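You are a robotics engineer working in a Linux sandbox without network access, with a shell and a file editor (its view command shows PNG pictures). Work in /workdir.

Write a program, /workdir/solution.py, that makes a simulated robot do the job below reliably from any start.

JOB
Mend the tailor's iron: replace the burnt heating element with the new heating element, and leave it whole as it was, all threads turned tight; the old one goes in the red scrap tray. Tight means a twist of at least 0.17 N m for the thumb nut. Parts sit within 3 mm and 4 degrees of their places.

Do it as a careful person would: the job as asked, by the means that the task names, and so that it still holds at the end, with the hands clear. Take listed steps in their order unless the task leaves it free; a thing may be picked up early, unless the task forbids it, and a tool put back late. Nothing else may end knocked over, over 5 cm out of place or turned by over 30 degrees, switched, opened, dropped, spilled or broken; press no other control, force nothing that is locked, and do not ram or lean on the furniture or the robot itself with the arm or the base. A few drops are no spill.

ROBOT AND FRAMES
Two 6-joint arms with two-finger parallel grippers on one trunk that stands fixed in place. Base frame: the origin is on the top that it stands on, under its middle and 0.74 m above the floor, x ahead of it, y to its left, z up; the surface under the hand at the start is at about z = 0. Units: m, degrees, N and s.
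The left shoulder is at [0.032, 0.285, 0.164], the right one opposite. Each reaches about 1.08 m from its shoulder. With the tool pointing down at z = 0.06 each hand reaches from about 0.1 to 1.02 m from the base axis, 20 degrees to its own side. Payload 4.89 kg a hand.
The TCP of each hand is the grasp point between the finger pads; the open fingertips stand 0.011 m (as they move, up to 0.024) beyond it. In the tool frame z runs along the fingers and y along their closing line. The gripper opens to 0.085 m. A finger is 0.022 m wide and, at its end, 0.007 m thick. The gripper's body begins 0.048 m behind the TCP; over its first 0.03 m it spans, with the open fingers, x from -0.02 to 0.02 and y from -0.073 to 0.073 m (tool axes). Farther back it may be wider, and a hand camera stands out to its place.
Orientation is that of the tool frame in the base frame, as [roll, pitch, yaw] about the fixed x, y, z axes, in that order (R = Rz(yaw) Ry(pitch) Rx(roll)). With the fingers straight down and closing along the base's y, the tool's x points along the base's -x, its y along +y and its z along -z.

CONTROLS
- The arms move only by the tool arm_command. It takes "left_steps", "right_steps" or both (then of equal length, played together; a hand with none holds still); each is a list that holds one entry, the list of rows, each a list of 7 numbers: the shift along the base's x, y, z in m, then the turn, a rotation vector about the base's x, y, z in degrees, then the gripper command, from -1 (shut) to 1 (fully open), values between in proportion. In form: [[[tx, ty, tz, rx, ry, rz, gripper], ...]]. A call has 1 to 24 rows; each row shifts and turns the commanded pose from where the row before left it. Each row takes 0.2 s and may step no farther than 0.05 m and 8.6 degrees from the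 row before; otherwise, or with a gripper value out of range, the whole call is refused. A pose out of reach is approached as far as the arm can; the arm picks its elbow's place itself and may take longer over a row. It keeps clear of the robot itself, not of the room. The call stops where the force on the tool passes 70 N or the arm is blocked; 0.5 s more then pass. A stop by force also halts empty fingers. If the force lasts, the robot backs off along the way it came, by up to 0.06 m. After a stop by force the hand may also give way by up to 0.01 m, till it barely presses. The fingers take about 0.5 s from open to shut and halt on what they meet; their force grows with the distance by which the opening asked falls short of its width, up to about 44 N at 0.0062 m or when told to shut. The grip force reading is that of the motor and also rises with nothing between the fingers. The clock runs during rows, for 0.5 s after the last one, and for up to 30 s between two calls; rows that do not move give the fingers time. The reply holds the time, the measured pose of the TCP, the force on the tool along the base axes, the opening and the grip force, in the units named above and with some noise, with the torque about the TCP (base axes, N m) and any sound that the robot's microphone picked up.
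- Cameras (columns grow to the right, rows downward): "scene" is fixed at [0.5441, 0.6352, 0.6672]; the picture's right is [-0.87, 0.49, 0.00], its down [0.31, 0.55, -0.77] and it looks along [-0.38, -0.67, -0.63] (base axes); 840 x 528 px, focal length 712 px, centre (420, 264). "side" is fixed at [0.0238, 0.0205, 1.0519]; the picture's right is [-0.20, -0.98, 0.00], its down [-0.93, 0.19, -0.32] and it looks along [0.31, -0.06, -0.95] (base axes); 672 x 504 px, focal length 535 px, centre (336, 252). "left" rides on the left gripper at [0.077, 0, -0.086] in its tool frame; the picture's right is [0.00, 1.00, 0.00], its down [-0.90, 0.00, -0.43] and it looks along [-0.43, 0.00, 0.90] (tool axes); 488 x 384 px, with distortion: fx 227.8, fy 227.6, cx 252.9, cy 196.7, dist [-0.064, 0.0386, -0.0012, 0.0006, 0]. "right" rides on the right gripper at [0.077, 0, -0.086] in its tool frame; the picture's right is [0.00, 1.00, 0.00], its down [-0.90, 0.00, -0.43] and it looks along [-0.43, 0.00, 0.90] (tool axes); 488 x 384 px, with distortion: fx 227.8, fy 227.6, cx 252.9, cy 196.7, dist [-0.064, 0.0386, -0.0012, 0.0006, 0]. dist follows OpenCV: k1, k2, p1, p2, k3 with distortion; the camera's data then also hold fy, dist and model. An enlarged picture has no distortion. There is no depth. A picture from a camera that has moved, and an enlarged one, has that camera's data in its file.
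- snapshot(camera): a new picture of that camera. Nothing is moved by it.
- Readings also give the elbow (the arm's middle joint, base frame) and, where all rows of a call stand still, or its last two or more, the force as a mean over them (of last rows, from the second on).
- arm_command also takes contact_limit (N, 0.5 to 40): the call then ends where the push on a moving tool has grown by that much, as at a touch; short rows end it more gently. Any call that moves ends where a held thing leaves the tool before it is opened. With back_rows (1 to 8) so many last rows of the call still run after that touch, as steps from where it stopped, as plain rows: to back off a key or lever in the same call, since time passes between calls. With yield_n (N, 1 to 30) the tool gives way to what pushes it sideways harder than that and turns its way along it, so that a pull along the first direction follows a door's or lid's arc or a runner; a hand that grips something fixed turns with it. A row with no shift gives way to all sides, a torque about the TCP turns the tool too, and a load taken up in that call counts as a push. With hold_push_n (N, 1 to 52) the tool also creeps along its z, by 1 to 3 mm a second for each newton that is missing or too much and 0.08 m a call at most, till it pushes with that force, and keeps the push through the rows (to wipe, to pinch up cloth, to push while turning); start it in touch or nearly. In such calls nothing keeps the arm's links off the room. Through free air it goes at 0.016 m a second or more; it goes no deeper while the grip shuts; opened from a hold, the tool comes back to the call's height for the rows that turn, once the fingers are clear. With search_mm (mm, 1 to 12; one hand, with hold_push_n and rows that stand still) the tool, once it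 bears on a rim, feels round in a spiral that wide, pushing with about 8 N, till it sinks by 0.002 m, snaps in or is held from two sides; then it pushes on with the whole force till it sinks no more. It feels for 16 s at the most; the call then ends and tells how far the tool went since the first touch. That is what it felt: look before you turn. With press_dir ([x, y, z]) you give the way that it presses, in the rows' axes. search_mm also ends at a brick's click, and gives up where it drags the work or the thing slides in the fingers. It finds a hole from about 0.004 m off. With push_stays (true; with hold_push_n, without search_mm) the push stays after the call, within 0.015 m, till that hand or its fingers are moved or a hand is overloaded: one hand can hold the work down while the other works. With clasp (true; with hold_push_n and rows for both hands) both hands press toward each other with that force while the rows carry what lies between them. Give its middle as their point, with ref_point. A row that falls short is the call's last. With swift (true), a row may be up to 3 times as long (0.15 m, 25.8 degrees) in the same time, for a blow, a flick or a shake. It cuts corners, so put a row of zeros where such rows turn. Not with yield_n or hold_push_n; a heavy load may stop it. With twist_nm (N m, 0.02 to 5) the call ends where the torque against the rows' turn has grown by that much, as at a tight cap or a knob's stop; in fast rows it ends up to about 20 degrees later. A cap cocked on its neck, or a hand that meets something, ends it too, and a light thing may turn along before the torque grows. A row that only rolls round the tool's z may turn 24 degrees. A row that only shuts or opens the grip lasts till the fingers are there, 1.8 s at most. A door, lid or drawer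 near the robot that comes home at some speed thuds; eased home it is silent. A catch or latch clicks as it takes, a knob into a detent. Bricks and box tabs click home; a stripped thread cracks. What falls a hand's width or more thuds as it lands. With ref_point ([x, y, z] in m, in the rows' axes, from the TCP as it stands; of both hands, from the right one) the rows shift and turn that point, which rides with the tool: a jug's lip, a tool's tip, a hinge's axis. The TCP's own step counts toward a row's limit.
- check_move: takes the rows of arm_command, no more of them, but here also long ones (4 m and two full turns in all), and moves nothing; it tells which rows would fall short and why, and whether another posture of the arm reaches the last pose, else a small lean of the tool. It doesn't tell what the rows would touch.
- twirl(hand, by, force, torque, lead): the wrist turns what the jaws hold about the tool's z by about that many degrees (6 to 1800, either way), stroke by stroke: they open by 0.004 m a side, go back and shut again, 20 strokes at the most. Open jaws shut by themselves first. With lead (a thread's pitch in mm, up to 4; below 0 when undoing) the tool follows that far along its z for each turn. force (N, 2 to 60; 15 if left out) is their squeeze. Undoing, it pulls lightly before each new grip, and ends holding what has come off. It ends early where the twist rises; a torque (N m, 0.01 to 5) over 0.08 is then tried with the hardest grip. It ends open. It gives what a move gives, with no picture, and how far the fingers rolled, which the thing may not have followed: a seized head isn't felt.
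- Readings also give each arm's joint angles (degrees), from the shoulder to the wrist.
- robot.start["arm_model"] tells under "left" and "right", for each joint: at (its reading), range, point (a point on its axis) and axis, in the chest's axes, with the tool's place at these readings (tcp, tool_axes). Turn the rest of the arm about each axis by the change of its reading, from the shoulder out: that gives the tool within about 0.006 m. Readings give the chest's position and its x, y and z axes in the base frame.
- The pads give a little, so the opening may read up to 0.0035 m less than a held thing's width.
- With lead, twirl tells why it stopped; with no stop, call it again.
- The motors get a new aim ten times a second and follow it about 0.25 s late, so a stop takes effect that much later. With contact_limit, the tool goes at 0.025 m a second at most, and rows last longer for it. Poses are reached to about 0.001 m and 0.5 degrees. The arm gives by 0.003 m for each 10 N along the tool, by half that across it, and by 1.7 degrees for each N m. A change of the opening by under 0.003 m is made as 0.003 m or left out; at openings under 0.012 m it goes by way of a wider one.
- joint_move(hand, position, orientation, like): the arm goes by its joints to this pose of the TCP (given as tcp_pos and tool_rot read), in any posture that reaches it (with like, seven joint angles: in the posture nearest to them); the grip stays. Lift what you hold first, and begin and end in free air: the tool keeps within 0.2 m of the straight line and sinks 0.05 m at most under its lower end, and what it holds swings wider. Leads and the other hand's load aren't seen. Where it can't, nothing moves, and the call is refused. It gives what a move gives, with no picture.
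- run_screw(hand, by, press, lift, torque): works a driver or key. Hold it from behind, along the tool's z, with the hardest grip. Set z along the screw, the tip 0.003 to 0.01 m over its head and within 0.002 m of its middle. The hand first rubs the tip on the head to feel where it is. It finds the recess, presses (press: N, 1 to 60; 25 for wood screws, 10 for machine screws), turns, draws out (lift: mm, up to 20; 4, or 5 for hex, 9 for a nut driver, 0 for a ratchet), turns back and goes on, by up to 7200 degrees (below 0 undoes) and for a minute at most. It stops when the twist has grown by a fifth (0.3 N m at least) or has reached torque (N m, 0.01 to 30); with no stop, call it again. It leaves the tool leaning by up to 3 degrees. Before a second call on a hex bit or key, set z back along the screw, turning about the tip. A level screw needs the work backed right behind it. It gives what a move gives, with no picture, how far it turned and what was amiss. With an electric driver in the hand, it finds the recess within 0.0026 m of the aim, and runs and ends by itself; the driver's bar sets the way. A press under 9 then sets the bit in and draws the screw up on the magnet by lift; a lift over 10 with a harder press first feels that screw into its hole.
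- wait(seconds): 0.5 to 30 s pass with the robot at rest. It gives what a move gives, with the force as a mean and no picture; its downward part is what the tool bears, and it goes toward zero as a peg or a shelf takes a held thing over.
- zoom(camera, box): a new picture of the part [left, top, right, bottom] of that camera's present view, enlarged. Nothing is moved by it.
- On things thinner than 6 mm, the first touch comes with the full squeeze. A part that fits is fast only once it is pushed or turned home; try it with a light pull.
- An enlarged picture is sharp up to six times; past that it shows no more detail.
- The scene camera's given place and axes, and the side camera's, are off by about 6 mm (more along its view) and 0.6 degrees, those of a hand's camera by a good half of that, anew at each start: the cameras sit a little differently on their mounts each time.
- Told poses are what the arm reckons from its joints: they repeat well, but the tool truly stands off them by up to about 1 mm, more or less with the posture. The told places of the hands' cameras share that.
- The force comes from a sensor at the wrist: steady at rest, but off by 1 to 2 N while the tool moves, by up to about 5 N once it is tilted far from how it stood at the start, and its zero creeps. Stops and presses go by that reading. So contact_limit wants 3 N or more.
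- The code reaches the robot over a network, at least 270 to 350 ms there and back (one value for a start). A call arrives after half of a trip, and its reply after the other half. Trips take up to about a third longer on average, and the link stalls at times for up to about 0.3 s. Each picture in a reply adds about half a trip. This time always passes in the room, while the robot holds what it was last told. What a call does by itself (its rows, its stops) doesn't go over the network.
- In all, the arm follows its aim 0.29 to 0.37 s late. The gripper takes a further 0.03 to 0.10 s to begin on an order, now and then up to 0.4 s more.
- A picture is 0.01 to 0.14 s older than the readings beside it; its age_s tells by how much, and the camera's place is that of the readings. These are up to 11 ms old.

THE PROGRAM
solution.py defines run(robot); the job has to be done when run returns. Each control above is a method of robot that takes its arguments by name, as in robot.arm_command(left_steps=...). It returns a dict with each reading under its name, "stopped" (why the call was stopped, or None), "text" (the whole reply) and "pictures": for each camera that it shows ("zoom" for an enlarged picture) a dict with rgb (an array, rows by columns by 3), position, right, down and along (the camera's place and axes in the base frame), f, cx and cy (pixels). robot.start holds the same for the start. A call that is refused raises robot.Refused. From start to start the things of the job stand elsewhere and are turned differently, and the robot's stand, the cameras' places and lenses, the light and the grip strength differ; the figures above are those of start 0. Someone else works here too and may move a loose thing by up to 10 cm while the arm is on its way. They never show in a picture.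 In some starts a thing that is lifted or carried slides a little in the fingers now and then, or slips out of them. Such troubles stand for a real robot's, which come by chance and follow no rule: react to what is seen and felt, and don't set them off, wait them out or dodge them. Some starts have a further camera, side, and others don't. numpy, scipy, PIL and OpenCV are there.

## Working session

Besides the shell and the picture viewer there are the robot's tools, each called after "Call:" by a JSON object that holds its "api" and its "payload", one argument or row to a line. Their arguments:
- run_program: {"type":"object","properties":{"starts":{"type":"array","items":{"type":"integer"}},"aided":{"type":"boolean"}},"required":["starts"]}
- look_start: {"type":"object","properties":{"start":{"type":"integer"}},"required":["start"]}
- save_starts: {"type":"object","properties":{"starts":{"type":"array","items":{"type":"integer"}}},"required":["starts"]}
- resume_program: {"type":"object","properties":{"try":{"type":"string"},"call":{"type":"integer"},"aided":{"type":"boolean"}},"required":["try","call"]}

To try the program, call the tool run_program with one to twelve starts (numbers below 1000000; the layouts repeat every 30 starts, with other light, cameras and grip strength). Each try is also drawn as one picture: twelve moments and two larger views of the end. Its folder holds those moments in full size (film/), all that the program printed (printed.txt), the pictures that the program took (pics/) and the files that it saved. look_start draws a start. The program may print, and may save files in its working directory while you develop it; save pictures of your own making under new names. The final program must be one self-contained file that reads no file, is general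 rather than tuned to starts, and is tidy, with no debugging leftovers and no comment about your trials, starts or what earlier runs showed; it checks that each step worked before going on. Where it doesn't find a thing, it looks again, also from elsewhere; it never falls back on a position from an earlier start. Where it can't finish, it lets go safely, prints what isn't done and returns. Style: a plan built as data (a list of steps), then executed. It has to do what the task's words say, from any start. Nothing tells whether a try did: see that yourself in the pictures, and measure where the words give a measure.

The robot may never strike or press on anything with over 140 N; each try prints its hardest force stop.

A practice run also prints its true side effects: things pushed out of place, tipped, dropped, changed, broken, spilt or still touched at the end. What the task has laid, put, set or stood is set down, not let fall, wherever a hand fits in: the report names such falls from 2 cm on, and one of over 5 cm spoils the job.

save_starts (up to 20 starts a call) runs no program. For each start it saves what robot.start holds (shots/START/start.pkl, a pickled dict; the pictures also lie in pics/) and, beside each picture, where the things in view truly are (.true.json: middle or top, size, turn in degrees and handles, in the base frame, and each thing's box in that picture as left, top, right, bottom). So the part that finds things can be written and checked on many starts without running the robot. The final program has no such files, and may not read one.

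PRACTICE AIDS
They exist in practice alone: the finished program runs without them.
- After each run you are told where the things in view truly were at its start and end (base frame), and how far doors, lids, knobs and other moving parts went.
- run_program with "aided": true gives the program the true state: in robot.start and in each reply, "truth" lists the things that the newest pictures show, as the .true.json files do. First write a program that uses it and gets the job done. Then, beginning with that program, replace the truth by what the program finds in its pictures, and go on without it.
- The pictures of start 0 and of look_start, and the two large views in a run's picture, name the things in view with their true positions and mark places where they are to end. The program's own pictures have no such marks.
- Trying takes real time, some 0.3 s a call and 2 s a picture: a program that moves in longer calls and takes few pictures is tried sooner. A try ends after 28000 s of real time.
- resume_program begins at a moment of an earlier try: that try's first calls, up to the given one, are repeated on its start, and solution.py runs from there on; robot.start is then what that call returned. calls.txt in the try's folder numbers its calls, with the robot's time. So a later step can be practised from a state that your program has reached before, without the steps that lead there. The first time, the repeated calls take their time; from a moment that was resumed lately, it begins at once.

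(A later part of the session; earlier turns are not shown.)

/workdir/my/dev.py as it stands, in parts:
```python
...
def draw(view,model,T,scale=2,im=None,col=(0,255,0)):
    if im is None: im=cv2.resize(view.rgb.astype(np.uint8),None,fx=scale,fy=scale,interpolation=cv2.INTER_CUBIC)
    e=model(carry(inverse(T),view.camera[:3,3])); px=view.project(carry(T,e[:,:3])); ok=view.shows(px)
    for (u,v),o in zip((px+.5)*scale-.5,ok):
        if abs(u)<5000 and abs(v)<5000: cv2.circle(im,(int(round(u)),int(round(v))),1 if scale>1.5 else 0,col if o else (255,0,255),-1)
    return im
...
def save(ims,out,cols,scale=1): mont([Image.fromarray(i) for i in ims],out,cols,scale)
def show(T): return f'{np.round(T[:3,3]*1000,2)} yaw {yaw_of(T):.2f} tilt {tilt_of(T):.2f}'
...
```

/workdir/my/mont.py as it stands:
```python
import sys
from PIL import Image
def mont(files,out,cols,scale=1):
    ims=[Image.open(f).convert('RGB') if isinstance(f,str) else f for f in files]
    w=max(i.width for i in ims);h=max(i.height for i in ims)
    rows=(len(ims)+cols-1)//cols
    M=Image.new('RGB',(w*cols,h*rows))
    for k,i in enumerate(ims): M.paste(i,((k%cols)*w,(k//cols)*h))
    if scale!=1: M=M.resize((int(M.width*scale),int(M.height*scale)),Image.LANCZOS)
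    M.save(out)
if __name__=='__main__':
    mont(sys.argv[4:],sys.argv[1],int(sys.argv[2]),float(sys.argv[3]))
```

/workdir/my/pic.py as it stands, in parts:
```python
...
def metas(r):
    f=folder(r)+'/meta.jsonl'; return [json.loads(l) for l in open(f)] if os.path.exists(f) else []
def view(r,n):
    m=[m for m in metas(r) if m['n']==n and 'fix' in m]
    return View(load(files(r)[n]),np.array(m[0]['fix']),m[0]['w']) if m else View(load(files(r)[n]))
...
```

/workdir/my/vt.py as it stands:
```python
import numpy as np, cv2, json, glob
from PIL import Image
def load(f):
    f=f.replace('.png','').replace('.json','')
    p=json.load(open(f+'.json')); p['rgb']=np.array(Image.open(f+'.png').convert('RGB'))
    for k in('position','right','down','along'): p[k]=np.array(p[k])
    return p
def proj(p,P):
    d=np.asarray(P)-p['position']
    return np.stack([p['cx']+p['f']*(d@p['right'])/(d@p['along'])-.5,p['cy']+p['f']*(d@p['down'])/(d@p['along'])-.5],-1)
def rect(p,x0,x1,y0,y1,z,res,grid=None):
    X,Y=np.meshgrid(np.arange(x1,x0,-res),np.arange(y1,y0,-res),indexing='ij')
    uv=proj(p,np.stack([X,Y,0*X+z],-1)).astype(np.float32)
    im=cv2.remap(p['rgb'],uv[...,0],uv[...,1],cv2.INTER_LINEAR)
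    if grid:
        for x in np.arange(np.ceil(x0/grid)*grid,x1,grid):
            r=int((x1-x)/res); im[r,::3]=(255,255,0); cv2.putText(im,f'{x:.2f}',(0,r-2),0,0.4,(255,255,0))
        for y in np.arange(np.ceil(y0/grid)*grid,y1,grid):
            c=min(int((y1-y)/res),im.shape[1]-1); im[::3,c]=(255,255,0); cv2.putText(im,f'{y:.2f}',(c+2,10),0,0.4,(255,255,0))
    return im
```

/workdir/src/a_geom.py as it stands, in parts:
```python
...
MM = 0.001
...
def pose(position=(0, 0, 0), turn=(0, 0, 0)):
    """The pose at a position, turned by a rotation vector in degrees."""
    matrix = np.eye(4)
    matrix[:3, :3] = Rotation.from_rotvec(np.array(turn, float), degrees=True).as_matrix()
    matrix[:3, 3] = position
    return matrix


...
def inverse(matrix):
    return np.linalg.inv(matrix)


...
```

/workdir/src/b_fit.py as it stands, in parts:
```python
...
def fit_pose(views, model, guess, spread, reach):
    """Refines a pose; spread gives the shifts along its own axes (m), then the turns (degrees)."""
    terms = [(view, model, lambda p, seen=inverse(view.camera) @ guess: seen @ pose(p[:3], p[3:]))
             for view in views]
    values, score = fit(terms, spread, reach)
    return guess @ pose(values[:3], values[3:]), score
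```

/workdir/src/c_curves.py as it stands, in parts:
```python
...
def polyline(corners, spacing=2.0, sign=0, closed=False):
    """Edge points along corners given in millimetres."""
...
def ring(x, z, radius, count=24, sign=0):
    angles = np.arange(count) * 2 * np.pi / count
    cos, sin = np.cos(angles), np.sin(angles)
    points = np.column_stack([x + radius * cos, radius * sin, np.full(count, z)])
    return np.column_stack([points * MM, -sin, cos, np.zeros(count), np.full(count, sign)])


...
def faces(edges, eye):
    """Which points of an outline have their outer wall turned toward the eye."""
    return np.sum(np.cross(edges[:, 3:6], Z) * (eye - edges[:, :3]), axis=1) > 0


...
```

```bash
cd /workdir; cat src/f_hand.py src/g_bench.py
```

```text
# ------------------------------------------------------------------ the hands

class Trouble(Exception):
    """A step went wrong; it may be tried again."""


class Hand:
    """One arm with its gripper and its camera. aim is the commanded pose, tool the measured one."""

    SAFE_HEIGHT = 0.34

    def __init__(self, robot, side):
        self.robot, self.side = robot, side
        self.outward = 1 if side == "left" else -1
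        self.base = np.array(robot.start["arm_model"][side]["point"][0]) * (X + Y)
        self.read(robot.start)
        self.aim, self.opening, self.grip = self.tool, OPEN, None
        self.lens = robot.start["pictures"][side]
        self.mount = inverse(self.tool) @ camera_pose(self.lens)
        self.lens_fix = np.eye(4)

    def read(self, reply):
        self.tool = pose(reply[f"{self.side}_tcp_pos"])
        self.tool[:3, :3] = Rotation.from_euler("xyz", reply[f"{self.side}_tool_rot"], True).as_matrix()
        self.force = np.array(reply[f"{self.side}_force"])
        self.torque = np.array(reply[f"{self.side}_wrist_torque"])
        self.width = reply[f"{self.side}_gripper_width"]

    def wrist_yaw(self, tool):
        """The tool's yaw, counted so that the wrist gets there without passing its stop."""
        offset = (tool[:3, 3] - self.base)[:2]
        slant = np.arcsin(min(0.133 / np.linalg.norm(offset), 1))
        middle = 180 + np.degrees(np.arctan2(offset[1], offset[0]) + self.outward * slant)
        return middle + wrap(yaw_of(tool) - middle)

    def line(self, start, end, stride=0.03, turn=7.5):
        """Poses on the straight way from start to end, at most a stride and a turn apart."""
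        origin, swing = (0, 0, 0), self.wrist_yaw(end) - self.wrist_yaw(start)
        tilt = turn_between(start, level(origin, -swing) @ end)
        shift = end[:3, 3] - start[:3, 3]
        count = int(np.ceil(max(np.linalg.norm(shift) / stride,
                                np.hypot(swing, np.linalg.norm(tilt)) / turn, 1)))
        return [level(start[:3, 3] + share * shift, share * swing) @ pose(turn=share * tilt)
                @ shifted(start, -start[:3, 3]) for share in np.arange(1, count + 1) / count]

    def route(self, stops, **pace):
        return [step for start, end in zip([self.aim, *stops], stops)
                for step in self.line(start, end, **pace)]

    def steps(self, poses, openings):
        rows = [[*(end[:3, 3] - start[:3, 3]), *turn_between(start, end), 2 * opening / OPEN - 1]
                for start, end, opening in zip([self.aim, *poses], poses, openings)]
        return {f"{self.side}_steps": [np.round(rows, 6).tolist()]}

    def follow(self, poses, openings=None, **limits):
        """Goes through the poses, one a row. Returns why it was stopped, or None."""
        openings = openings or [self.opening] * len(poses)
        for first in range(0, len(poses), 24):
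            rows = slice(first, first + 24)
            reply = self.robot.arm_command(**self.steps(poses[rows], openings[rows]), **limits)
            self.read(reply)
            way, self.opening = [self.aim, *poses[rows]], openings[rows][-1]
            self.aim = way[-1]
            if "left the tool" in (reply["stopped"] or ""):
                self.aim = self.tool
                raise Trouble("the part slipped out of the fingers")
            if reply["stopped"]:
                self.aim = self.tool
                if "on the row's line" in reply["stopped"]:
                    self.aim = nearest_on(way, self.tool)
                return reply["stopped"]
            if any("out of reach" in key for key in reply):
                self.aim = self.tool
                raise Trouble(f"the {self.side} hand fell short of its place")
        return None

    def go(self, *stops, opening=None, **pace):
        """Moves through free air, by way of the stops."""
        self.opening = self.opening if opening is None else opening
        stopped = self.follow(self.route(stops, **pace))
        if stopped:
            raise Trouble(f"the {self.side} hand met something: {stopped}")
        self.aim = blend(self.aim, self.tool, 0.4 if gap(self.aim, self.tool)[0] < 3 * MM else 1)

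    def travel(self, target, opening=None):
        """Takes the empty hand to a pose, over the top of what stands on the table."""
        height = max(self.aim[2, 3], target[2, 3])
        if np.linalg.norm((target - self.aim)[:2, 3]) > 0.12:
            height = max(height, self.SAFE_HEIGHT)
        self.go(at_height(self.aim, height), at_height(target, height), target, opening=opening)

    def feel(self, target, force, stride=5 * MM):
        """Moves toward a pose till it touches something. Returns whether it did."""
        return bool(self.follow(self.route([target], stride=stride), contact_limit=force))

    def set_opening(self, opening):
        self.follow([self.aim] * 2, [opening] * 2)

    def reaches(self, stops):
        way = self.route(stops, stride=0.12, turn=45)
        way = way[::-(len(way) // 24 + 1)][::-1]
        return "fall short" not in self.robot.check_move(
            **self.steps(way, [self.opening] * len(way)))["text"]

    def look(self, point=None, radius=0.0):
        """A picture of all that the camera sees, or of a ball around a point."""
        size = np.array(self.lens["rgb"].shape[1::-1])
        middle, half = size / 2, size / 2
        if point is not None:
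            seen = carry(inverse(self.tool @ self.mount), point)
            half = half * np.clip(self.lens["f"] * radius / seen[2] / half[1], 1 / 6, 1)
            middle = [self.lens["cx"], self.lens["cy"]] + self.lens["f"] * seen[:2] / seen[2]
            middle = np.clip(middle, half, size - half)
        box = [round(float(edge)) for edge in (*(middle - half), *(middle + half))]
        reply = self.robot.zoom(camera=self.side, box=box)
        return View(reply["pictures"]["zoom"], self.lens_fix, self.width)

    def withdraw(self):
        self.travel(tool_down(self.base + (0.35, 0, 0.42), 180), OPEN)


# ------------------------------------------------------------------ the bench and basic skills

SOLE_TOP, BOARD_TOP, TRAY_FLOOR = 0.026, 0.012, 0.004
DECK, STUD_TOP = 0.036, 0.048                  # above the soleplate's top
CARRY_HEIGHT = SOLE_TOP + STUD_TOP + 15 * MM   # of a carried part's underside
HOVER = 0.152                                  # a TCP height that clears the handle
HEEL, TIP = -1, 1


class Bench:
    """The two hands and what is known of where things are."""

    def __init__(self, robot):
        self.hands = {side: Hand(robot, side) for side in ("left", "right")}
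        self.working = None
        self.iron = None
        self.places = {}
        self.strokes = {}

    def use(self, side):
        """The hand of that side, with the other one out of its way."""
        if self.working != side:
            self.hands["left" if side == "right" else "right"].withdraw()
            self.working = side
        return self.hands[side]

    def spot(self, along, across, height):
        """A level pose at a place given in the iron's frame, at a height over the table."""
        return at_height(self.iron @ pose((along, across, 0)), height)

    def nut_seat(self, end):
        """The pose of a tight nut, its x pointing away from the handle."""
        return self.iron @ level((end * STUD_X * MM, 0, DECK), 90 - 90 * end)


@dataclass(frozen=True)
class Grip:
    part: Part
    tool: np.ndarray         # the tool's pose in the part's frame
    width: float
    clearance: float         # how much wider the fingers open to come and go


def grip_on(part, tip_height, width, clearance, yaw=0.0, lean=0.0):
    """A grip with the fingertips at a height over the part's underside."""
    tips = tip_height + 11 * MM * np.sin(np.radians(abs(lean)))
    return Grip(part, backed(tool_down(tips * Z, yaw, lean), 23 * MM), width, clearance)


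def backed(tool, distance):
    return tool @ pose(-distance * Z)


def overlook(hand, point):
    """Takes a wide picture of the table around a point."""
    closeness = np.clip((0.45 - np.linalg.norm((point - hand.base)[:2])) / 0.2, 0, 1)
    hand.travel(tool_down((point[0] + 0.12 * closeness, point[1], 0.37), 180, 15 * closeness), OPEN)
    return hand.look()


def search(hand, name, near, finder):
    """Looks for a thing from above a point, and from around it if need be."""
    for offset in ((0, 0), (0, 0.15), (0, -0.15), (0.1, 0), (-0.08, 0)):
        point = near + np.array([*offset, 0])
        place = finder(overlook(hand, point), point)
        if place is not None:
            return place
    raise Trouble(f"the {name} is nowhere to be seen")


def search_part(hand, part, near, heights, radius=0.25):
    return search(hand, part.name, near, lambda view, point: locate(view, part, point, radius, heights))


def inspect(hand, part, guess, spread=None, drops=(0,)):
    """The exact pose of a part from where the hand is, or None if it is not near the guess."""
    view = hand.look(carry(guess, 0.012 * Z), part.radius * 0.8 + 8 * MM)
    place, score = refine([view], part, guess, spread or part.spread, drops)
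    return place if is_shown(view, part, place, score) else None


def approach(hand, grip, guess, distance):
    """Hovers over a part with the fingers ready, and returns where the part is seen from there."""
    for _ in range(3):
        hand.travel(backed(guess @ grip.tool, distance), grip.width + 20 * MM)
        place = inspect(hand, grip.part, guess)
        if place is None:
            raise Trouble(f"the {grip.part.name} is not where it was")
        if gap(place, guess)[0] < 6 * MM:
            return place
        guess = place
    raise Trouble(f"the {grip.part.name} does not lie still")


def reach_down(hand, grip, place):
    """Comes down along the tool's axis till the open fingers are on both sides of the part."""
    tool = place @ grip.tool
    hover = backed(tool, gap(hand.aim, tool)[0])
    hand.go(hover, opening=grip.width + grip.clearance)
    if hand.feel(tool, 5):
        hand.go(hover)
        raise Trouble(f"the fingers met something beside the {grip.part.name}")


def take(hand, grip, place):
    reach_down(hand, grip, place)
    hand.set_opening(0)
    hand.grip = grip
    check_held(hand)


def check_held(hand):
    if abs(hand.width - hand.grip.width) > 4 * MM:
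        raise Trouble(f"the {hand.grip.part.name} is not between the fingers")


def held_place(hand):
    return hand.tool @ inverse(hand.grip.tool)


def bring(hand, *places, stride=0.018):
    """Carries the held part by way of the given poses."""
    hand.go(*(place @ hand.grip.tool for place in places), stride=stride)
    check_held(hand)


def measure_grip(hand, spread=(3 * MM, 3 * MM, 4 * MM, 3, 3, 3)):
    """Sets the grip right by where the camera sees the held part, which may have slid down."""
    place = inspect(hand, hand.grip.part, held_place(hand), spread, (0, 6 * MM, 12 * MM))
    if place is None:
        raise Trouble(f"the {hand.grip.part.name} is not seen in the hand")
    hand.grip = replace(hand.grip, tool=inverse(place) @ hand.tool)


def let_go(hand, rise):
    hand.set_opening(hand.grip.width + hand.grip.clearance)
    hand.grip = None
    hand.go(backed(hand.aim, rise))


def set_down(hand, place, rise):
    """Lowers the held part till it stands at the place, lets go, and returns where it is seen."""
    part = hand.grip.part
    bring(hand, shifted(place, 18 * MM * Z))
    if not hand.feel(shifted(place, -8 * MM * Z) @ hand.grip.tool, 3, stride=1.5 * MM):
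        raise Trouble(f"nothing is felt under the {part.name}")
    let_go(hand, rise)
    place = inspect(hand, part, place)
    if place is None:
        raise Trouble(f"the {part.name} is not where it was put")
    return place
```

```bash
cd /workdir; cat src/h_nuts.py src/i_steps.py; cat my/debug.py my/pic.py
```

```text
# ------------------------------------------------------------------ the thumb nuts

SWING = 90                  # degrees a stroke; the handle leaves no room for more
RISE = 1 * MM * SWING / 360
NUT_OPENING = 0.032
NUT_GRIP = grip_on(NUT, 3.5 * MM, 0.024, 8 * MM)
TIGHT = 0.26                # N m


def rolled(tool, angle):
    """The tool turned about its axis, anticlockwise as seen from above."""
    return tool @ pose(turn=-angle * Z)


def roll(tool, angle, rows):
    return [rolled(tool, angle * row / rows) for row in range(1, rows + 1)]


def regrip(hand, tool, press=0.0):
    """Opens, rolls back to the given pose, grips the nut again and presses it down a little."""
    back = roll(hand.aim, wrap(yaw_of(tool) - yaw_of(hand.aim)), 5)
    poses = [hand.aim, *back, tool, tool, shifted(tool, -press * Z)]
    hand.follow(poses, [NUT_OPENING] * 7 + [0, 0])
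    hand.grip = NUT_GRIP
    check_held(hand)


def pull(hand, distance, before=()):
    """The downward force on the hand, after the given poses and a rise by a distance."""
    start = before[-1] if before else hand.aim
    hand.follow([*before] + [shifted(start, distance * Z)] * 3)
    return -hand.force[2]


def unscrew(hand, tool):
    """Undoes the nut stroke by stroke. Returns the strokes, with the free nut in the fingers."""
    at_rest = pull(hand, 0)
    for stroke in range(45):
        regrip(hand, rolled(shifted(tool, stroke * RISE * Z), -SWING / 2))
        held_back = pull(hand, 1.5 * MM + RISE, roll(hand.aim, SWING, 4)) - at_rest
        if held_back < 1.2 and pull(hand, 2 * MM) - at_rest < 2.5:
            return stroke + 1
    raise Trouble("the thumb nut does not come off")


def screw_on(hand, tool, expected):
    """Turns the nut, which rests on the start of its thread, till it is tight."""
    for stroke in range(45):
        regrip(hand, rolled(shifted(tool, -stroke * RISE * Z), SWING / 2), 0.7 * MM)
        if hand.follow(roll(hand.aim, -SWING, 5 if stroke < expected - 4 else 20), twist_nm=TIGHT):
            hand.follow([hand.aim] * 3)
            return stroke + 1
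    raise Trouble("the thumb nut does not get tight")


def calibrate(bench, side, end):
    """Finds how the hand's camera truly sits, by rolling it about a nut at two heights."""
    hand = bench.use(side)
    seat = bench.nut_seat(end)
    views = []
    for height, yaws, radius in ((0.30, (-85, 0, 85), 0.11), (HOVER, (85, 0, -85), 0.06)):
        for yaw in yaws:
            hand.travel(tool_down((*seat[:2, 3], height), yaw_of(seat) + yaw), OPEN)
            views.append(hand.look(carry(seat, -0.4 * radius * X), radius))
    lens_fix, iron, score = np.eye(4), bench.iron, 0.0
    for reach in (9 * MM, 4 * MM):
        terms = [(view, CLOSED_IRON.edges, lambda p, view=view: inverse(
            view.told @ lens_fix @ pose(p[:3], p[3:6])) @ iron @ pose(p[6:9], p[9:])) for view in views]
        values, score = fit(terms, [4 * MM] * 3 + [0.4] * 3 + [5 * MM, 5 * MM, 0, 0.1, 0.1, 2], reach)
        lens_fix, iron = lens_fix @ pose(values[:3], values[3:6]), iron @ pose(values[6:9], values[9:])
    if score < CLOSED_IRON.least_score:
        raise Trouble(f"the {side} camera's pictures of the iron do not agree")
    hand.lens_fix, bench.iron = lens_fix, level(iron[:3, 3], yaw_of(iron))


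def nut_spot(bench, end):
    along, across, height = (-0.16, 0.0, 0.0) if end == HEEL else (0.132, 0.055, BOARD_TOP)
    return bench.spot(along, across, height) @ level((0, 0, 0), 90 - 90 * end)


def remove_nut(bench, side, end):
    hand, seat = bench.use(side), bench.nut_seat(end)
    place = approach(hand, NUT_GRIP, seat, HOVER - (seat @ NUT_GRIP.tool)[2, 3])
    reach_down(hand, NUT_GRIP, place)
    bench.strokes[end] = unscrew(hand, place @ NUT_GRIP.tool)
    spot = nut_spot(bench, end)
    bring(hand, at_height(held_place(hand), CARRY_HEIGHT - 6 * MM), stride=4 * MM)
    bring(hand, at_height(spot, CARRY_HEIGHT - 6 * MM))
    bench.places[end] = set_down(hand, spot, 0.06)
    hand.go(at_height(hand.aim, HOVER))


def stud_edges(eye):
    return np.vstack([ring(0, 12, 2, 20), flanks((0, 0, 2), (0, 0, 10), 3, eye, 0.7)])


def find_stud(hand, seat):
    """The seat of a nut, set right by a close look at its stud."""
    view = hand.look(carry(seat, 0.01 * Z), 0.012)
    fits = [fit_pose([view], stud_edges, seat @ pose((x * MM, y * MM, 0)), NUT.spread, 1.2 * MM)
            for x in range(-3, 4) for y in range(-3, 4)]
    place, score = max(fits, key=lambda result: result[1])
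    if score < 0.4:
        raise Trouble("the stud is not seen")
    return place


def fit_nut(bench, side, end):
    hand = bench.use(side)
    hand.travel(at_height(bench.nut_seat(end) @ NUT_GRIP.tool, HOVER), NUT_GRIP.width + 20 * MM)
    seat = find_stud(hand, bench.nut_seat(end))
    place = approach(hand, NUT_GRIP, bench.places[end], 0.07)
    take(hand, NUT_GRIP, place)
    bring(hand, at_height(place, CARRY_HEIGHT), at_height(seat, CARRY_HEIGHT))
    measure_grip(hand, (2 * MM, 0, 2 * MM, 0, 0, 0))
    bring(hand, at_height(seat, CARRY_HEIGHT - 10 * MM))
    hand.feel(seat @ hand.grip.tool, 3, stride=1 * MM)
    if held_place(hand)[2, 3] > SOLE_TOP + STUD_TOP - 3 * MM:
        raise Trouble("the thumb nut missed its stud")
    tool = at_height(seat, held_place(hand)[2, 3]) @ NUT_GRIP.tool
    if screw_on(hand, tool, bench.strokes[end]) < bench.strokes[end] - 4:
        raise Trouble("the thumb nut jammed")
    let_go(hand, HOVER - hand.aim[2, 3])


# ------------------------------------------------------------------ hood and elements

HOOD_GRIP = grip_on(HOOD, 0.060, 0.028, 24 * MM, yaw=180)


def element_grip(part, yaw, lean=0.0):
    """A grip on the terminal block, by its ends (yaw 90 or -90) or by its sides (0 or 180)."""
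    return grip_on(part, 6 * MM, 0.036 if yaw % 180 else 0.022, 18 * MM, yaw, lean)


def find_iron(bench):
    for hand in bench.hands.values():
        hand.withdraw()
    iron = search_part(bench.use("left"), CLOSED_IRON, np.array([0.28, 0, 0]), [SOLE_TOP], 0.3)
    bench.iron = level((*iron[:2, 3], SOLE_TOP), yaw_of(iron))


def measure_studs(bench, hand, grip):
    """Sets the iron's pose right, as seen from where the hand will bring a part to it."""
    hand.travel(at_height(bench.iron @ grip.tool, 0.19), OPEN)
    views = [hand.look(bench.iron[:3, 3], 0.12)]
    iron, score = fit_pose(views, sole_edges, bench.iron, (3 * MM, 3 * MM, 0, 0, 0, 1.5), 5 * MM)
    if score < 0.5:
        raise Trouble("the soleplate is not seen")
    bench.iron = iron


def lift_off(hand):
    """Draws the held part straight up off the studs."""
    if hand.feel(shifted(hand.aim, (CARRY_HEIGHT - SOLE_TOP) * Z), 18, stride=4 * MM):
        raise Trouble(f"the {hand.grip.part.name} sticks on the studs")
    check_held(hand)


def lower_on(bench, hand):
    """Lowers the held part, which hovers over the iron, onto the studs till it lies home."""
    part = hand.grip.part
    measure_grip(hand)
    bring(hand, at_height(bench.iron, CARRY_HEIGHT - 8 * MM))
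    hand.feel(shifted(bench.iron, -7 * MM * Z) @ hand.grip.tool, 8, stride=2 * MM)
    measure_grip(hand)
    if held_place(hand)[2, 3] > SOLE_TOP + 3 * MM:
        raise Trouble(f"the {part.name} does not go over the studs")
    let_go(hand, 0.09)
    place = inspect(hand, part, bench.iron)
    if place is None or np.any(np.array(gap(place, bench.iron)) > (3 * MM, 3)):
        raise Trouble(f"the {part.name} does not lie on its seat")


def hood_way(bench):
    """The places by which the hood goes from the iron to where it is parked."""
    return [bench.spot(-0.35, 0.04, CARRY_HEIGHT), bench.spot(-0.38, 0.30, CARRY_HEIGHT)]


def remove_hood(bench):
    hand = bench.use("left")
    take(hand, HOOD_GRIP, approach(hand, HOOD_GRIP, bench.iron, 0.09))
    lift_off(hand)
    way = hood_way(bench)
    bring(hand, *way)
    measure_grip(hand)
    bench.places[HOOD.name] = set_down(hand, at_height(way[-1], 0), 0.09)


def scrap_element(bench):
    hand, grip = bench.use("left"), element_grip(BURNT, -90)
    tray = search(hand, "tray", bench.spot(-0.26, 0.05, 0)[:3, 3], locate_tray)
    take(hand, grip, approach(hand, grip, bench.iron, 0.1))
    lift_off(hand)
    spot = level((*tray[:2, 3], TRAY_FLOOR), 180 + wrap(2 * yaw_of(tray)) / 2) @ pose(-15 * MM * X)
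    above = at_height(spot, CARRY_HEIGHT)
    bring(hand, blend(at_height(bench.iron, CARRY_HEIGHT), above, 0.6), above)
    measure_grip(hand)
    set_down(hand, spot, 0.1)


def element_way(bench, place):
    """The poses by which the new element goes from where it lies to above the studs."""
    lifted = level((*place[:2, 3], CARRY_HEIGHT), yaw_of(place))
    before = bench.spot(0.1, 0.0, CARRY_HEIGHT)
    return [lifted, level(before[:3, 3], yaw_of(place)), before, at_height(bench.iron, CARRY_HEIGHT)]


def choose_grip(bench, hand, place):
    """A grip by which the new element can be both picked up and put in."""
    for lean in (0, 15, 30):
        for yaw in (90, -90, 0, 180):
            grip = element_grip(NEW, yaw, lean)
            tool = place @ grip.tool
            way = [at_height(tool, hand.aim[2, 3]), backed(tool, 0.1), tool,
                   *(stop @ grip.tool for stop in [*element_way(bench, place), bench.iron])]
            if tool[0, 0] < 0.3 and hand.reaches(way):
                return grip
    raise Trouble("the new element is out of reach")


def fit_element(bench):
    hand = bench.use("right")
    place = search_part(hand, NEW, bench.spot(0.3, 0.02, 0)[:3, 3], [8 * MM])
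    grip = choose_grip(bench, hand, place)
    measure_studs(bench, hand, grip)
    place = approach(hand, grip, place, 0.1)
    take(hand, grip, place)
    bring(hand, *element_way(bench, place))
    lower_on(bench, hand)


def fit_hood(bench):
    hand = bench.use("left")
    measure_studs(bench, hand, HOOD_GRIP)
    place = approach(hand, HOOD_GRIP, bench.places[HOOD.name], 0.09)
    take(hand, HOOD_GRIP, place)
    bring(hand, at_height(place, CARRY_HEIGHT), hood_way(bench)[0], at_height(bench.iron, CARRY_HEIGHT))
    lower_on(bench, hand)


def clear_hands(bench):
    for hand in bench.hands.values():
        hand.withdraw()


PLAN = [
    ("find the iron", find_iron, ()),
    ("calibrate the right camera", calibrate, ("right", TIP)),
    ("calibrate the left camera", calibrate, ("left", HEEL)),
    ("take off the heel nut", remove_nut, ("left", HEEL)),
    ("take off the tip nut", remove_nut, ("right", TIP)),
    ("take off the hood", remove_hood, ()),
    ("put the burnt element in the tray", scrap_element, ()),
    ("put in the new element", fit_element, ()),
    ("put on the hood", fit_hood, ()),
    ("screw on the heel nut", fit_nut, ("left", HEEL)),
    ("screw on the tip nut", fit_nut, ("right", TIP)),
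    ("take the hands clear", clear_hands, ()),
]


def run(robot):
    bench = Bench(robot)
    for index, (name, action, arguments) in enumerate(PLAN):
        try:
            action(bench, *arguments)
        except Trouble as trouble:
            print(f"{name}: {trouble}")
            print("Not done:", "; ".join(step[0] for step in PLAN[index:]))
            return


# ================================================================== DEV ONLY
import pickle as _pk, json as _js, traceback as _tb
def _sh(T): return 'None' if T is None else f'{np.round(T[:3,3]*1e3,1).tolist()} y{yaw_of(T):.1f} t{min(tilt_of(T),180-tilt_of(T)):.1f}'
class _Robot:
    def __init__(s,r): s._r=r; s.start=r.start; s.Refused=r.Refused; s.n=0; s.log=open('log.txt','w'); s.t=0
    seen=set()
    def news(s,t):
        k=(t['name'],tuple(t['centre']),t['yaw'],t['tilt']); r=k not in s.seen; s.seen.add(k); return r
    def say(s,*a): print(*a,file=s.log,flush=True)
    def __getattr__(s,name):
        f=getattr(s._r,name)
        def call(**k):
            s.n+=1; st=f(**k); s.t=st.get('time',s.t)
            if name=='arm_command':
                h='left' if 'left_steps' in k else 'right'; R=np.array(k[h+'_steps'][0])
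                ex=[l[:150] for l in st['text'].split('\n') if l and not l.startswith(('left_','right_','chest','time','stopped','stops so','hardest')) and 'joints allow' not in l]
                s.say(s.n,st['time'],h[0],len(R),'d',np.round(R[:,:3].sum(0)*1e3,1).tolist(),round(R[:,5].sum()),{a:b for a,b in k.items() if 'steps' not in a} or '','->',np.round(np.array(st[h+'_tcp_pos'])*1e3,1).tolist(),st[h+'_tool_rot'],'F',st[h+'_force'],'T',st[h+'_wrist_torque'],'w',st[h+'_gripper_width'],'j6',st[h+'_joint angles'][-1],(st['stopped'] or '').replace(' hand','').replace('the force on the tool changed by as much as was asked','touch').replace('the commanded pose','cmd').replace('stopped in ','')[:90],ex or '')
            elif name=='check_move': s.say(s.n,name,st['text'][:260].replace('\n',' '))
            else: s.say(s.n,name,k,' '.join(f"[{t['name'].split()[t['name'][0] in 'its']} {[round(c*1e3) for c in t['centre']]} {t['yaw']:.0f} {t['tilt']}]" for t in st.get('truth',[]) if 'centre' in t and s.news(t)))
            return st
        return call
_R=None
def _wrap(name,fmt):
    f=globals()[name]
    def g(*a,**k):
        r=f(*a,**k); _R.say('   #',name,fmt(r,*a,**k)); return r
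    globals()[name]=g
_wrap('refine',lambda r,v,p,g,*a,**k:f'{p.name} {_sh(r[0])} s{r[1]:.2f} sup {np.round(support(v[0],p,r[0]),2)} guess {_sh(g)}')
_wrap('locate',lambda r,v,p,*a,**k:f'{p.name} {_sh(r)}')
_mg0=measure_grip
def measure_grip(h,*a,**k):
    g=h.grip; _mg0(h,*a,**k); _R.say('   # measure_grip',g.part.name,'moved',_sh(g.tool@inverse(h.grip.tool)))
_wrap('measure_studs',lambda r,b,*a,**k:_sh(b.iron))
_wrap('find_stud',lambda r,h,g,**k:_sh(r)+' guess '+_sh(g))
_look0=Hand.look
def _look(h,*a,**k):
    v=_look0(h,*a,**k); v.n=_R.n; _meta(n=v.n,fix=h.lens_fix.tolist(),w=h.width,tool=h.tool.tolist()); return v
Hand.look=_look
def _meta(**k): open('meta.jsonl','a').write(_js.dumps(k)+'\n')
_ref0=refine
def refine(v,p,g,*a,**k):
    r=_ref0(v,p,g,*a,**k); _meta(n=v[0].n,part=p.name,T=r[0].tolist(),guess=g.tolist(),s=r[1]); return r
_run0=run
_RESUME=None
def _dump(b):
    return dict(b={k:v for k,v in vars(b).items() if k!='hands'},h={n:{k:(None if k=='grip' else v) for k,v in vars(h).items() if k not in('robot','lens')} for n,h in b.hands.items()})
def run(robot):
    global _R,PLAN,Bench
    _R=_Robot(robot); plan=[]
    for i,(name,action,args) in enumerate(PLAN):
        def act(b,*a,i=i,name=name,action=action):
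            _R.say('=====',i,name,'call',_R.n); None
            if not hasattr(_R,f'd{i}_') or 1: open(f'state{i}_{_R.n}.pkl','wb').write(_pk.dumps(_dump(b)))
            try: action(b,*a)
            except Trouble as e: _R.say('!!!!!',e); _R.snapshot(camera='scene'); raise
            if action is calibrate:
                F=b.hands[a[0]].lens_fix; _R.say('   # fix',np.round(F[:3,3]*1e3,2),np.round(turn_between(np.eye(4),F),2),_sh(b.iron))
        _R.__dict__[f'd{i}_']=1
        plan.append((name,act,args))
    if _RESUME:
        first,blob,n0=_RESUME; st=_pk.loads(blob); plan=plan[first:]; _R.n=n0
        def Bench(robot,B=Bench):
            b=B.__new__(B); vars(b).update(st['b']); b.hands={}
            for n,d in st['h'].items():
                h=Hand.__new__(Hand); vars(h).update(d); h.robot=robot; h.lens=dict(rgb=np.zeros((384,488,3)),f=227.8,cx=252.9,cy=196.7); b.hands[n]=h
            return b
    PLAN=plan[:_STOP]
    _run0(_R)
_STOP=None
from dev import *
import re,os
def folder(r): return r if '/' in r else f'/workdir/runs/{r}'
def files(r):
    d=folder(r); calls=[int(l.split()[0]) for l in open(d+'/log.txt') if re.match(r'\d+ zoom',l)]
    fs=sorted(glob.glob(d+'/pics/*zoom.png')+glob.glob(d+'/*zoom.png'),key=lambda f:int(os.path.basename(f).split('_')[0]))
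    return dict(zip(calls,fs[-len(calls):]))
def metas(r):
    f=folder(r)+'/meta.jsonl'; return [json.loads(l) for l in open(f)] if os.path.exists(f) else []
def view(r,n):
    m=[m for m in metas(r) if m['n']==n and 'fix' in m]
    return View(load(files(r)[n]),np.array(m[0]['fix']),m[0]['w']) if m else View(load(files(r)[n]))
PARTS={p.name:p for p in list(globals().values()) if isinstance(p,Part)}
def overlay(r,n,scale=1):
    v=view(r,n); im=cv2.resize(v.rgb.astype(np.uint8),None,fx=scale,fy=scale)
    for m in metas(r):
        if m['n']==n and m.get('part') in PARTS: draw(v,PARTS[m['part']].edges,np.array(m['T']),scale,im)
    cv2.putText(im,f'{r[-8:]} {n}',(2,12),0,.45,(255,255,0)); return im
if __name__=='__main__':
    a=sys.argv[1:]; cols=int(a.pop(0)); sc=float(a.pop(0)); ims=[]
    if os.path.exists('/tmp/m.png'): os.remove('/tmp/m.png')
    for x in a:
        if not x.isdigit(): r=x
        else: ims.append(overlay(r,int(x)))
    save(ims,'/tmp/m.png',cols,sc)
```

```bash
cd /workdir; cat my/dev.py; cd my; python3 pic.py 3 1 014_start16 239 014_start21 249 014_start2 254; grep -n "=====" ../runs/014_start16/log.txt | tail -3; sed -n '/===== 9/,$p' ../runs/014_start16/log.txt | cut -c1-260
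```

```text
import sys,glob,json
from PIL import Image
for _f in sorted(glob.glob('/workdir/src/[a-e]_*.py')): exec(compile(open(_f).read(),_f,'exec'))
from vt import load
from mont import mont
def draw(view,model,T,scale=2,im=None,col=(0,255,0)):
    if im is None: im=cv2.resize(view.rgb.astype(np.uint8),None,fx=scale,fy=scale,interpolation=cv2.INTER_CUBIC)
    e=model(carry(inverse(T),view.camera[:3,3])); px=view.project(carry(T,e[:,:3])); ok=view.shows(px)
    for (u,v),o in zip((px+.5)*scale-.5,ok):
        if abs(u)<5000 and abs(v)<5000: cv2.circle(im,(int(round(u)),int(round(v))),1 if scale>1.5 else 0,col if o else (255,0,255),-1)
    return im
def top(view,T,x0,x1,y0,y1,z,res,grid=10):
    xs=np.arange(x0,x1,res); ys=np.arange(y1,y0,-res); A,B=np.meshgrid(xs,ys)
    im=sample(view.rgb,view.project(carry(T,np.stack([A,B,0*A+z],-1)*MM))).astype(np.uint8)
    if grid:
        for x in np.arange(np.ceil(x0/grid)*grid,x1,grid):
            c=int(round((x-x0)/res)); im[::6,min(c,im.shape[1]-1)]=(0,255,0); cv2.putText(im,f'{x:.0f}',(c+1,10),0,0.35,(255,255,0))
        for y in np.arange(np.ceil(y0/grid)*grid,y1,grid):
            r=min(int(round((y1-y)/res)),im.shape[0]-1); im[r,::6]=(0,255,0); cv2.putText(im,f'{y:.0f}',(0,r-1),0,0.35,(255,255,0))
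    return im
def save(ims,out,cols,scale=1): mont([Image.fromarray(i) for i in ims],out,cols,scale)
def show(T): return f'{np.round(T[:3,3]*1000,2)} yaw {yaw_of(T):.2f} tilt {tilt_of(T):.2f}'
def offsets(views,model,T,reach=1.5*MM,minm=0.3):
    "per matched point: model xyz(mm), back-projected xy at the model z (mm), view index"
    out=[]
    for k,v in enumerate(views):
        pl=inverse(v.camera)@T
        pts,found,nr,mer=match(v,model,pl,reach)
        if not len(pts): continue
        ok=mer>minm; C=inverse(pl); d=np.column_stack([(found-v.centre)/v.focal,np.ones(len(found))])@C[:3,:3].T
        q=C[:3,3]+d*((pts[:,2]-C[2,3])/d[:,2])[:,None]
        out.append(np.column_stack([pts/MM,q[:,:2]/MM,np.full(len(pts),k)])[ok])
    return np.vstack(out)
211:===== 7 put in the new element call 187
244:===== 8 put on the hood call 210
272:===== 9 screw on the heel nut call 230
===== 9 screw on the heel nut call 230
231 663.5 l 7 d [1.3, 94.9, -48.6] 0  -> [289.0, 127.8, 152.6] [-180.0, -0.1, 90.0] F [0.4, 0.4, 0.4] T [-0.08, 0.05, 0.03] w 0.0437 j6 -59.2  
232 zoom {'camera': 'left', 'box': [212, 161, 293, 225]} 
   # find_stud [289.4, 127.1, 62.0] y90.0 t0.0 guess [289.3, 128.0, 62.0] y90.0 t0.0
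233 667.1 l 6 d [0.7, 65.2, -55.7] 0  -> [289.3, 192.6, 96.5] [-180.0, -0.1, 90.0] F [0.2, 0.8, 0.4] T [-0.13, 0.01, 0.03] w 0.0437 j6 -69.7  
234 zoom {'camera': 'left', 'box': [212, 159, 293, 223]} 
   # refine thumb nut [289.9, 193.4, 0.0] y89.8 t0.0 s0.77 sup [1. 1.] guess [289.9, 193.2, 0.0] y89.8 t0.0
235 669.7 l 1 d [0.2, 0.5, 0.0] 0  -> [289.5, 192.6, 96.3] [179.9, -0.1, 90.0] F [0.2, 0.8, 0.8] T [-0.15, 0.03, 0.03] w 0.0315 j6 -69.7  
236 673.6 l 14 d [0.2, 0.3, -69.9] 0 {'contact_limit': 5} -> [289.5, 193.2, 26.1] [-180.0, -0.1, 90.0] F [0.5, 0.5, 0.4] T [-0.09, 0.07, 0.03] w 0.0315 j6 -69.8  
237 675.3 l 2 d [0.0, 0.0, 0.0] 0  -> [289.5, 193.2, 26.1] [179.9, -0.1, 90.0] F [0.2, 0.8, 0.5] T [-0.13, 0.04, 0.03] w 0.0234 j6 -69.8  
238 678.1 l 9 d [-0.4, -66.3, 89.0] 0  -> [288.9, 126.5, 115.6] [179.9, -0.1, 90.0] F [0.0, 0.8, 0.0] T [-0.13, 0.02, 0.0] w 0.0234 j6 -59.0  
239 zoom {'camera': 'left', 'box': [195, 200, 308, 288]} [nut [289, 126, 98] -125 0]
   # refine thumb nut [288.9, 122.3, 83.9] y90.0 t0.1 s0.70 sup [0.84 1.  ] guess [288.9, 126.5, 89.1] y90.0 t0.1
   # measure_grip thumb nut moved [-4.2, 0.0, -5.2] y-0.0 t0.0
240 680.2 l 1 d [0.2, 4.5, -4.9] 0  -> [289.0, 131.0, 110.8] [179.9, -0.1, 90.0] F [0.2, 0.3, 0.5] T [-0.05, 0.01, 0.03] w 0.0234 j6 -59.7  
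241 684.0 l 18 d [0.2, 0.1, -17.0] 0 {'contact_limit': 3} -> [289.2, 130.9, 100.0] [179.9, -0.1, 90.0] F [0.2, 0.2, 0.6] T [-0.06, 0.03, 0.02] w 0.0234 j6 -59.7 row 15 (left): touch; cmd now lies on the row's line, as far along as the tool got 
242 687.8 l 9 d [0.1, -4.2, -5.9] 45  -> [289.2, 126.8, 97.8] [179.9, -0.2, 135.2] F [-4.0, 2.0, 9.6] T [-0.06, 0.15, 0.01] w 0.0 j6 -13.8  
!!!!! the thumb nut is not between the fingers
243 snapshot {'camera': 'scene'} [nut [381, 190, 9] 118 180]
```

View /tmp/m.png

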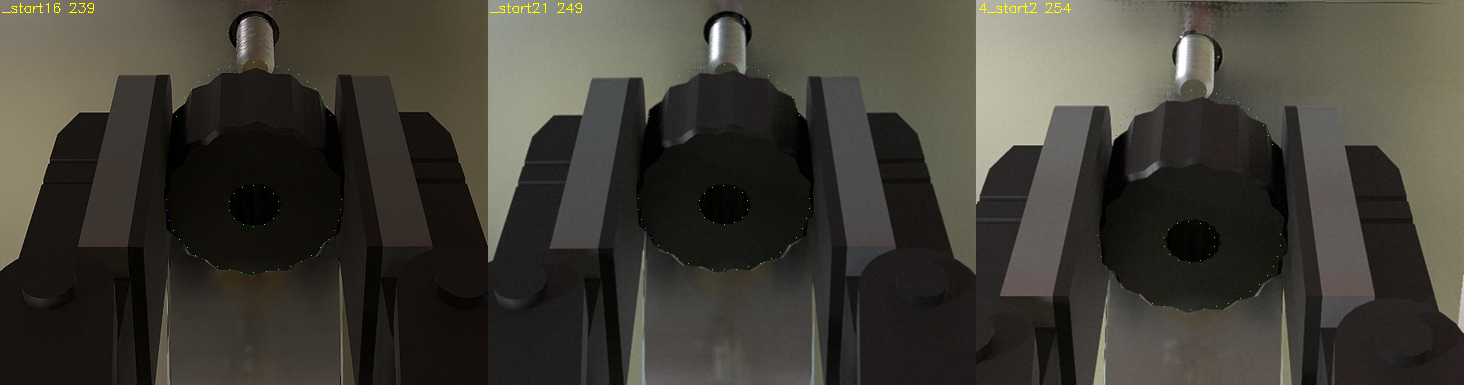

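```bash
cd /workdir/my; cat > t1.py <<'E'
from pic import *
ims=[]
for r,n in (('014_start16',239),('014_start21',249),('014_start2',254)):
    v=view(r,n); m=[m for m in metas(r) if m['n']==n and 'guess' in m][0]; G=np.array(m['guess'])
    im=np.clip((v.rgb/255)**0.5*300,0,255).astype(np.uint8); im=cv2.resize(im,None,fx=1.3,fy=1.3)
    for z,c in ((18,(0,255,0)),(12,(255,255,0)),(6,(255,0,0)),(0,(0,200,255))):
        draw(v,lambda e:ring(0,z,11.8,60),G,1.3,im,c)
    draw(v,lambda e:ring(0,18,3.3,20),G,1.3,im)
    ims.append(im)
for r,n in (('014_start16',234),('014_start21',244),('014_start2',249)):
    try:
        v=view(r,n); m=[m for m in metas(r) if m['n']==n and 'guess' in m][0]; G=np.array(m['T'])
    except Exception as e: print(r,n,e); continue
    im=np.clip((v.rgb/255)**0.5*300,0,255).astype(np.uint8); im=cv2.resize(im,None,fx=1.3,fy=1.3)
    for z,c in ((18,(0,255,0)),(12,(255,255,0)),(6,(255,0,0)),(0,(0,200,255))):
        draw(v,lambda e:ring(0,z,11.8,60),G,1.3,im,c)
    draw(v,lambda e:ring(0,18,3.3,20),G,1.3,im)
    ims.append(im)
save(ims,'/tmp/m.png',3,1)
E
python3 t1.py
```

```text
(no output)
```

View /tmp/m.png

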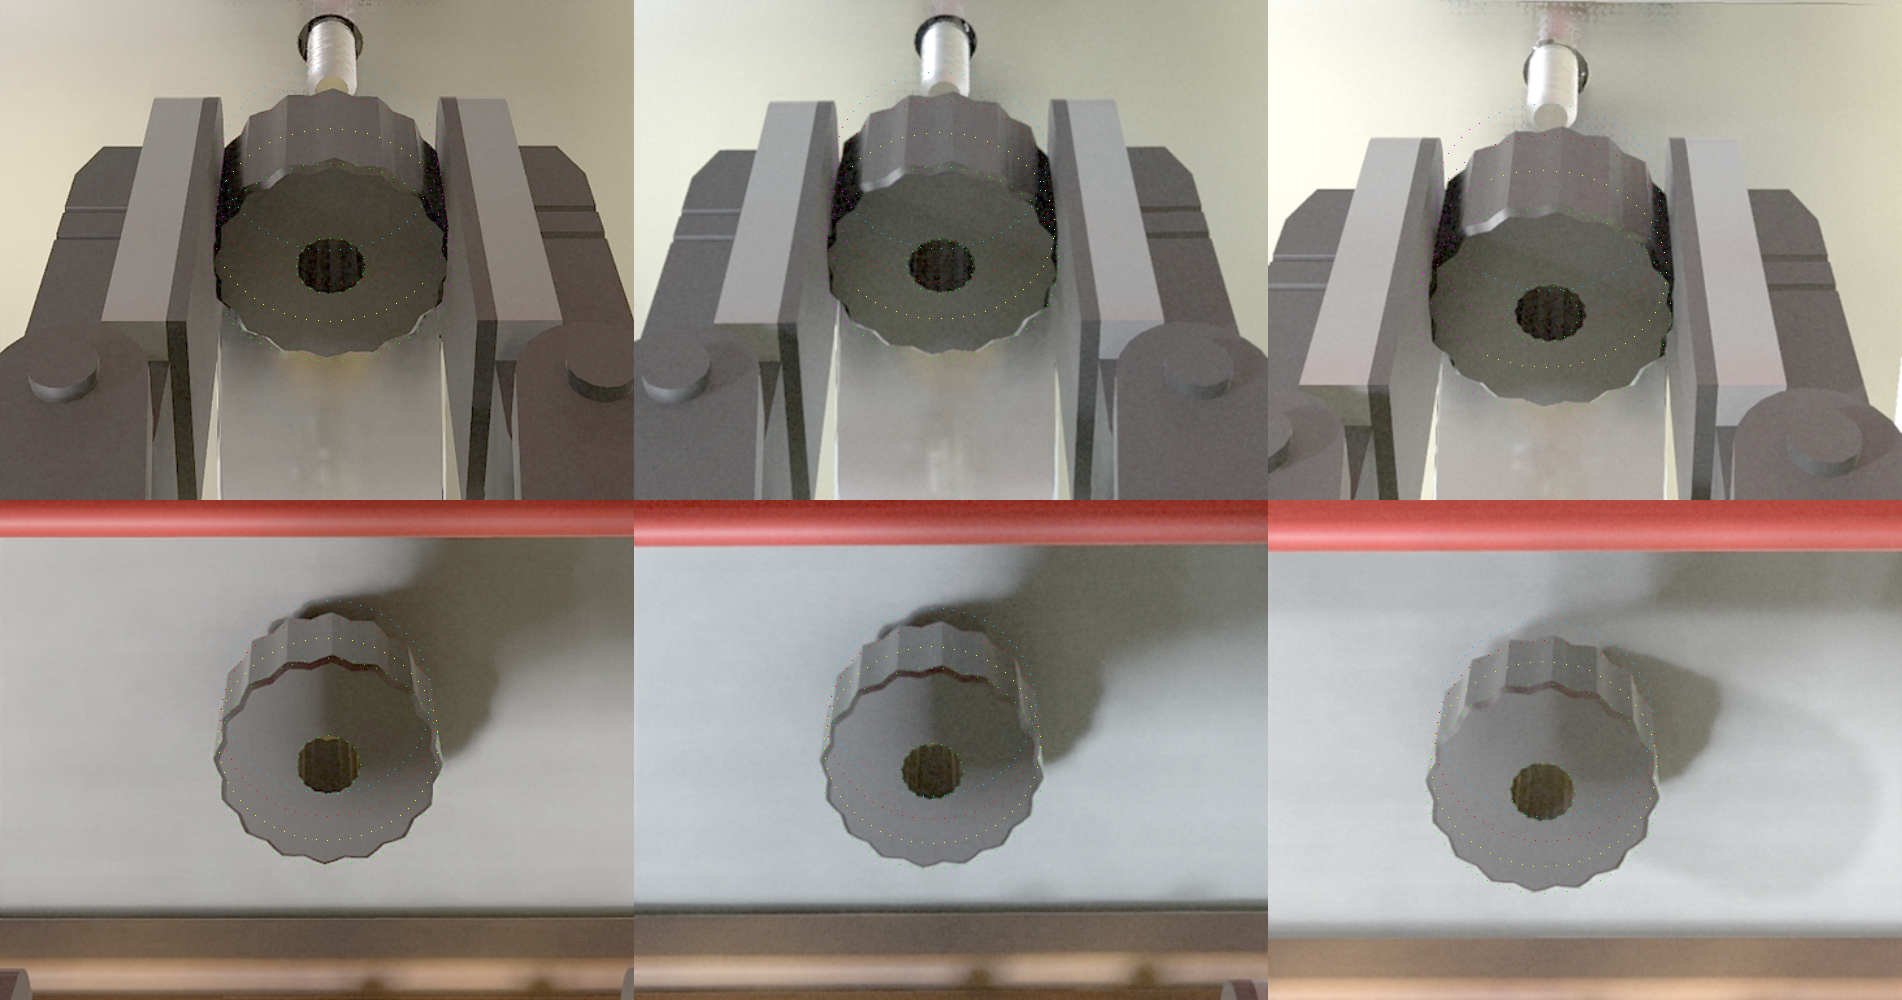

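```bash
cd /workdir/my; cat > t1.py <<'E'
from pic import *
def star(z,ro,ri,sign=0):
    a=np.arange(28)*np.pi/14; r=np.where(np.arange(28)%2,ri,ro)
    c=np.column_stack([r*np.cos(a),r*np.sin(a),np.full(28,z)])
    L=np.linalg.norm(c[0]-c[1]); return polyline(c,L/2,sign,True)
def model(ro,ri,zt,zb,rb):
    def m(eye):
        top=star(zt,ro,ri); ringt=top.copy(); 
        near=np.sum(top[:,:2]*(eye[:2]-top[:,:2]),1)>0
        low=star(zb,ro,ri,-1)[near&faces(top,eye)]; far=star(zt,ro,ri,-1)[~near]
        return np.vstack([low,far,ring(0,18,rb,20,-1)])
    return m
ims=[]
for r,n in (('014_start16',239),('014_start21',249),('014_start2',254),('014_start16',234),('014_start21',244),('014_start2',249)):
    v=view(r,n); m=[m for m in metas(r) if m['n']==n and 'guess' in m][0]; G=np.array(m['guess' if n in(239,254) or (n==249 and '21' in r) else 'T'])
    res=[]
    for zb in (3.5,4,4.5,5):
      for ro,ri in ((12,11.2),(12,11.04),(12,11.4),(11.9,11.2)):
        M=model(ro,ri,17.7,zb,3.3)
        T,s=max((fit_pose([v],M,G@pose(turn=y*Z),(1*MM,1*MM,0,0,0,5),1*MM) for y in (0,8.6,17.1)),key=lambda t:t[1])
        res.append((round(s,2),zb,ro,ri,T))
    res.sort(key=lambda t:-t[0]); print(r,n,[t[:4] for t in res[:5]])
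    s,zb,ro,ri,T=res[0]; print(show(inverse(G)@T))
    M=model(12,11.2,17.7,4,3.3)
    T2,s=fit_pose([v],M,T,(4*MM,1*MM,5*MM,0,0,5),1*MM); print('   free',show(inverse(G)@T2),s)
    im=np.clip((v.rgb/255)**0.5*300,0,255).astype(np.uint8); im=cv2.resize(im,None,fx=2,fy=2)
    ims.append(draw(v,M,T,2,im)[100:700,200:800])
save(ims,'/tmp/m.png',3,1)
E
python3 t1.py
```

```text
014_start16 239 [(0.88, 4.5, 11.9, 11.2), (0.83, 5, 12, 11.4), (0.82, 4, 11.9, 11.2), (0.82, 4.5, 12, 11.2), (0.82, 5, 11.9, 11.2)]
[ 0.09 -0.06 -0.  ] yaw -0.85 tilt 0.00
   free [-0.9  -0.08 -1.19] yaw -1.27 tilt 0.00 0.8388665797099313
014_start21 249 [(0.86, 4, 11.9, 11.2), (0.8, 4.5, 11.9, 11.2), (0.8, 5, 12, 11.4), (0.77, 4, 12, 11.2), (0.77, 4.5, 12, 11.2)]
[ 0.1  -0.22  0.  ] yaw 18.11 tilt 0.00
   free [-0.68 -0.19 -1.  ] yaw 18.53 tilt 0.00 0.8064456090608924
014_start2 254 [(0.86, 5, 12, 11.4), (0.81, 4, 11.9, 11.2), (0.81, 4.5, 11.9, 11.2), (0.79, 4.5, 12, 11.2), (0.79, 5, 11.9, 11.2)]
[ 0.23 -0.67  0.  ] yaw -0.41 tilt 0.00
   free [-0.66 -0.71 -0.9 ] yaw -1.18 tilt 0.00 0.7927157231748808
014_start16 234 [(0.78, 4.5, 12, 11.4), (0.77, 3.5, 12, 11.4), (0.76, 4, 12, 11.4), (0.76, 5, 12, 11.4), (0.75, 3.5, 11.9, 11.2)]
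[0.07 0.04 0.  ] yaw 9.42 tilt 0.00
   free [0.43 0.05 0.76] yaw 10.20 tilt 0.00 0.6754332226737323
014_start21 244 [(0.8, 3.5, 11.9, 11.2), (0.76, 4, 12, 11.4), (0.76, 4, 11.9, 11.2), (0.76, 5, 12, 11.4), (0.75, 4.5, 12, 11.4)]
[-0.01 -0.01  0.  ] yaw 8.97 tilt 0.00
   free [-0.15 -0.   -0.3 ] yaw 9.21 tilt 0.00 0.7293364991723017
014_start2 249 [(0.83, 4.5, 12, 11.4), (0.82, 4, 12, 11.4), (0.82, 5, 11.9, 11.2), (0.81, 4.5, 11.9, 11.2), (0.8, 4, 11.9, 11.2)]
[-0.01  0.    0.  ] yaw 8.56 tilt 0.00
   free [0.03 0.01 0.08] yaw 8.91 tilt 0.00 0.738266406577709
```

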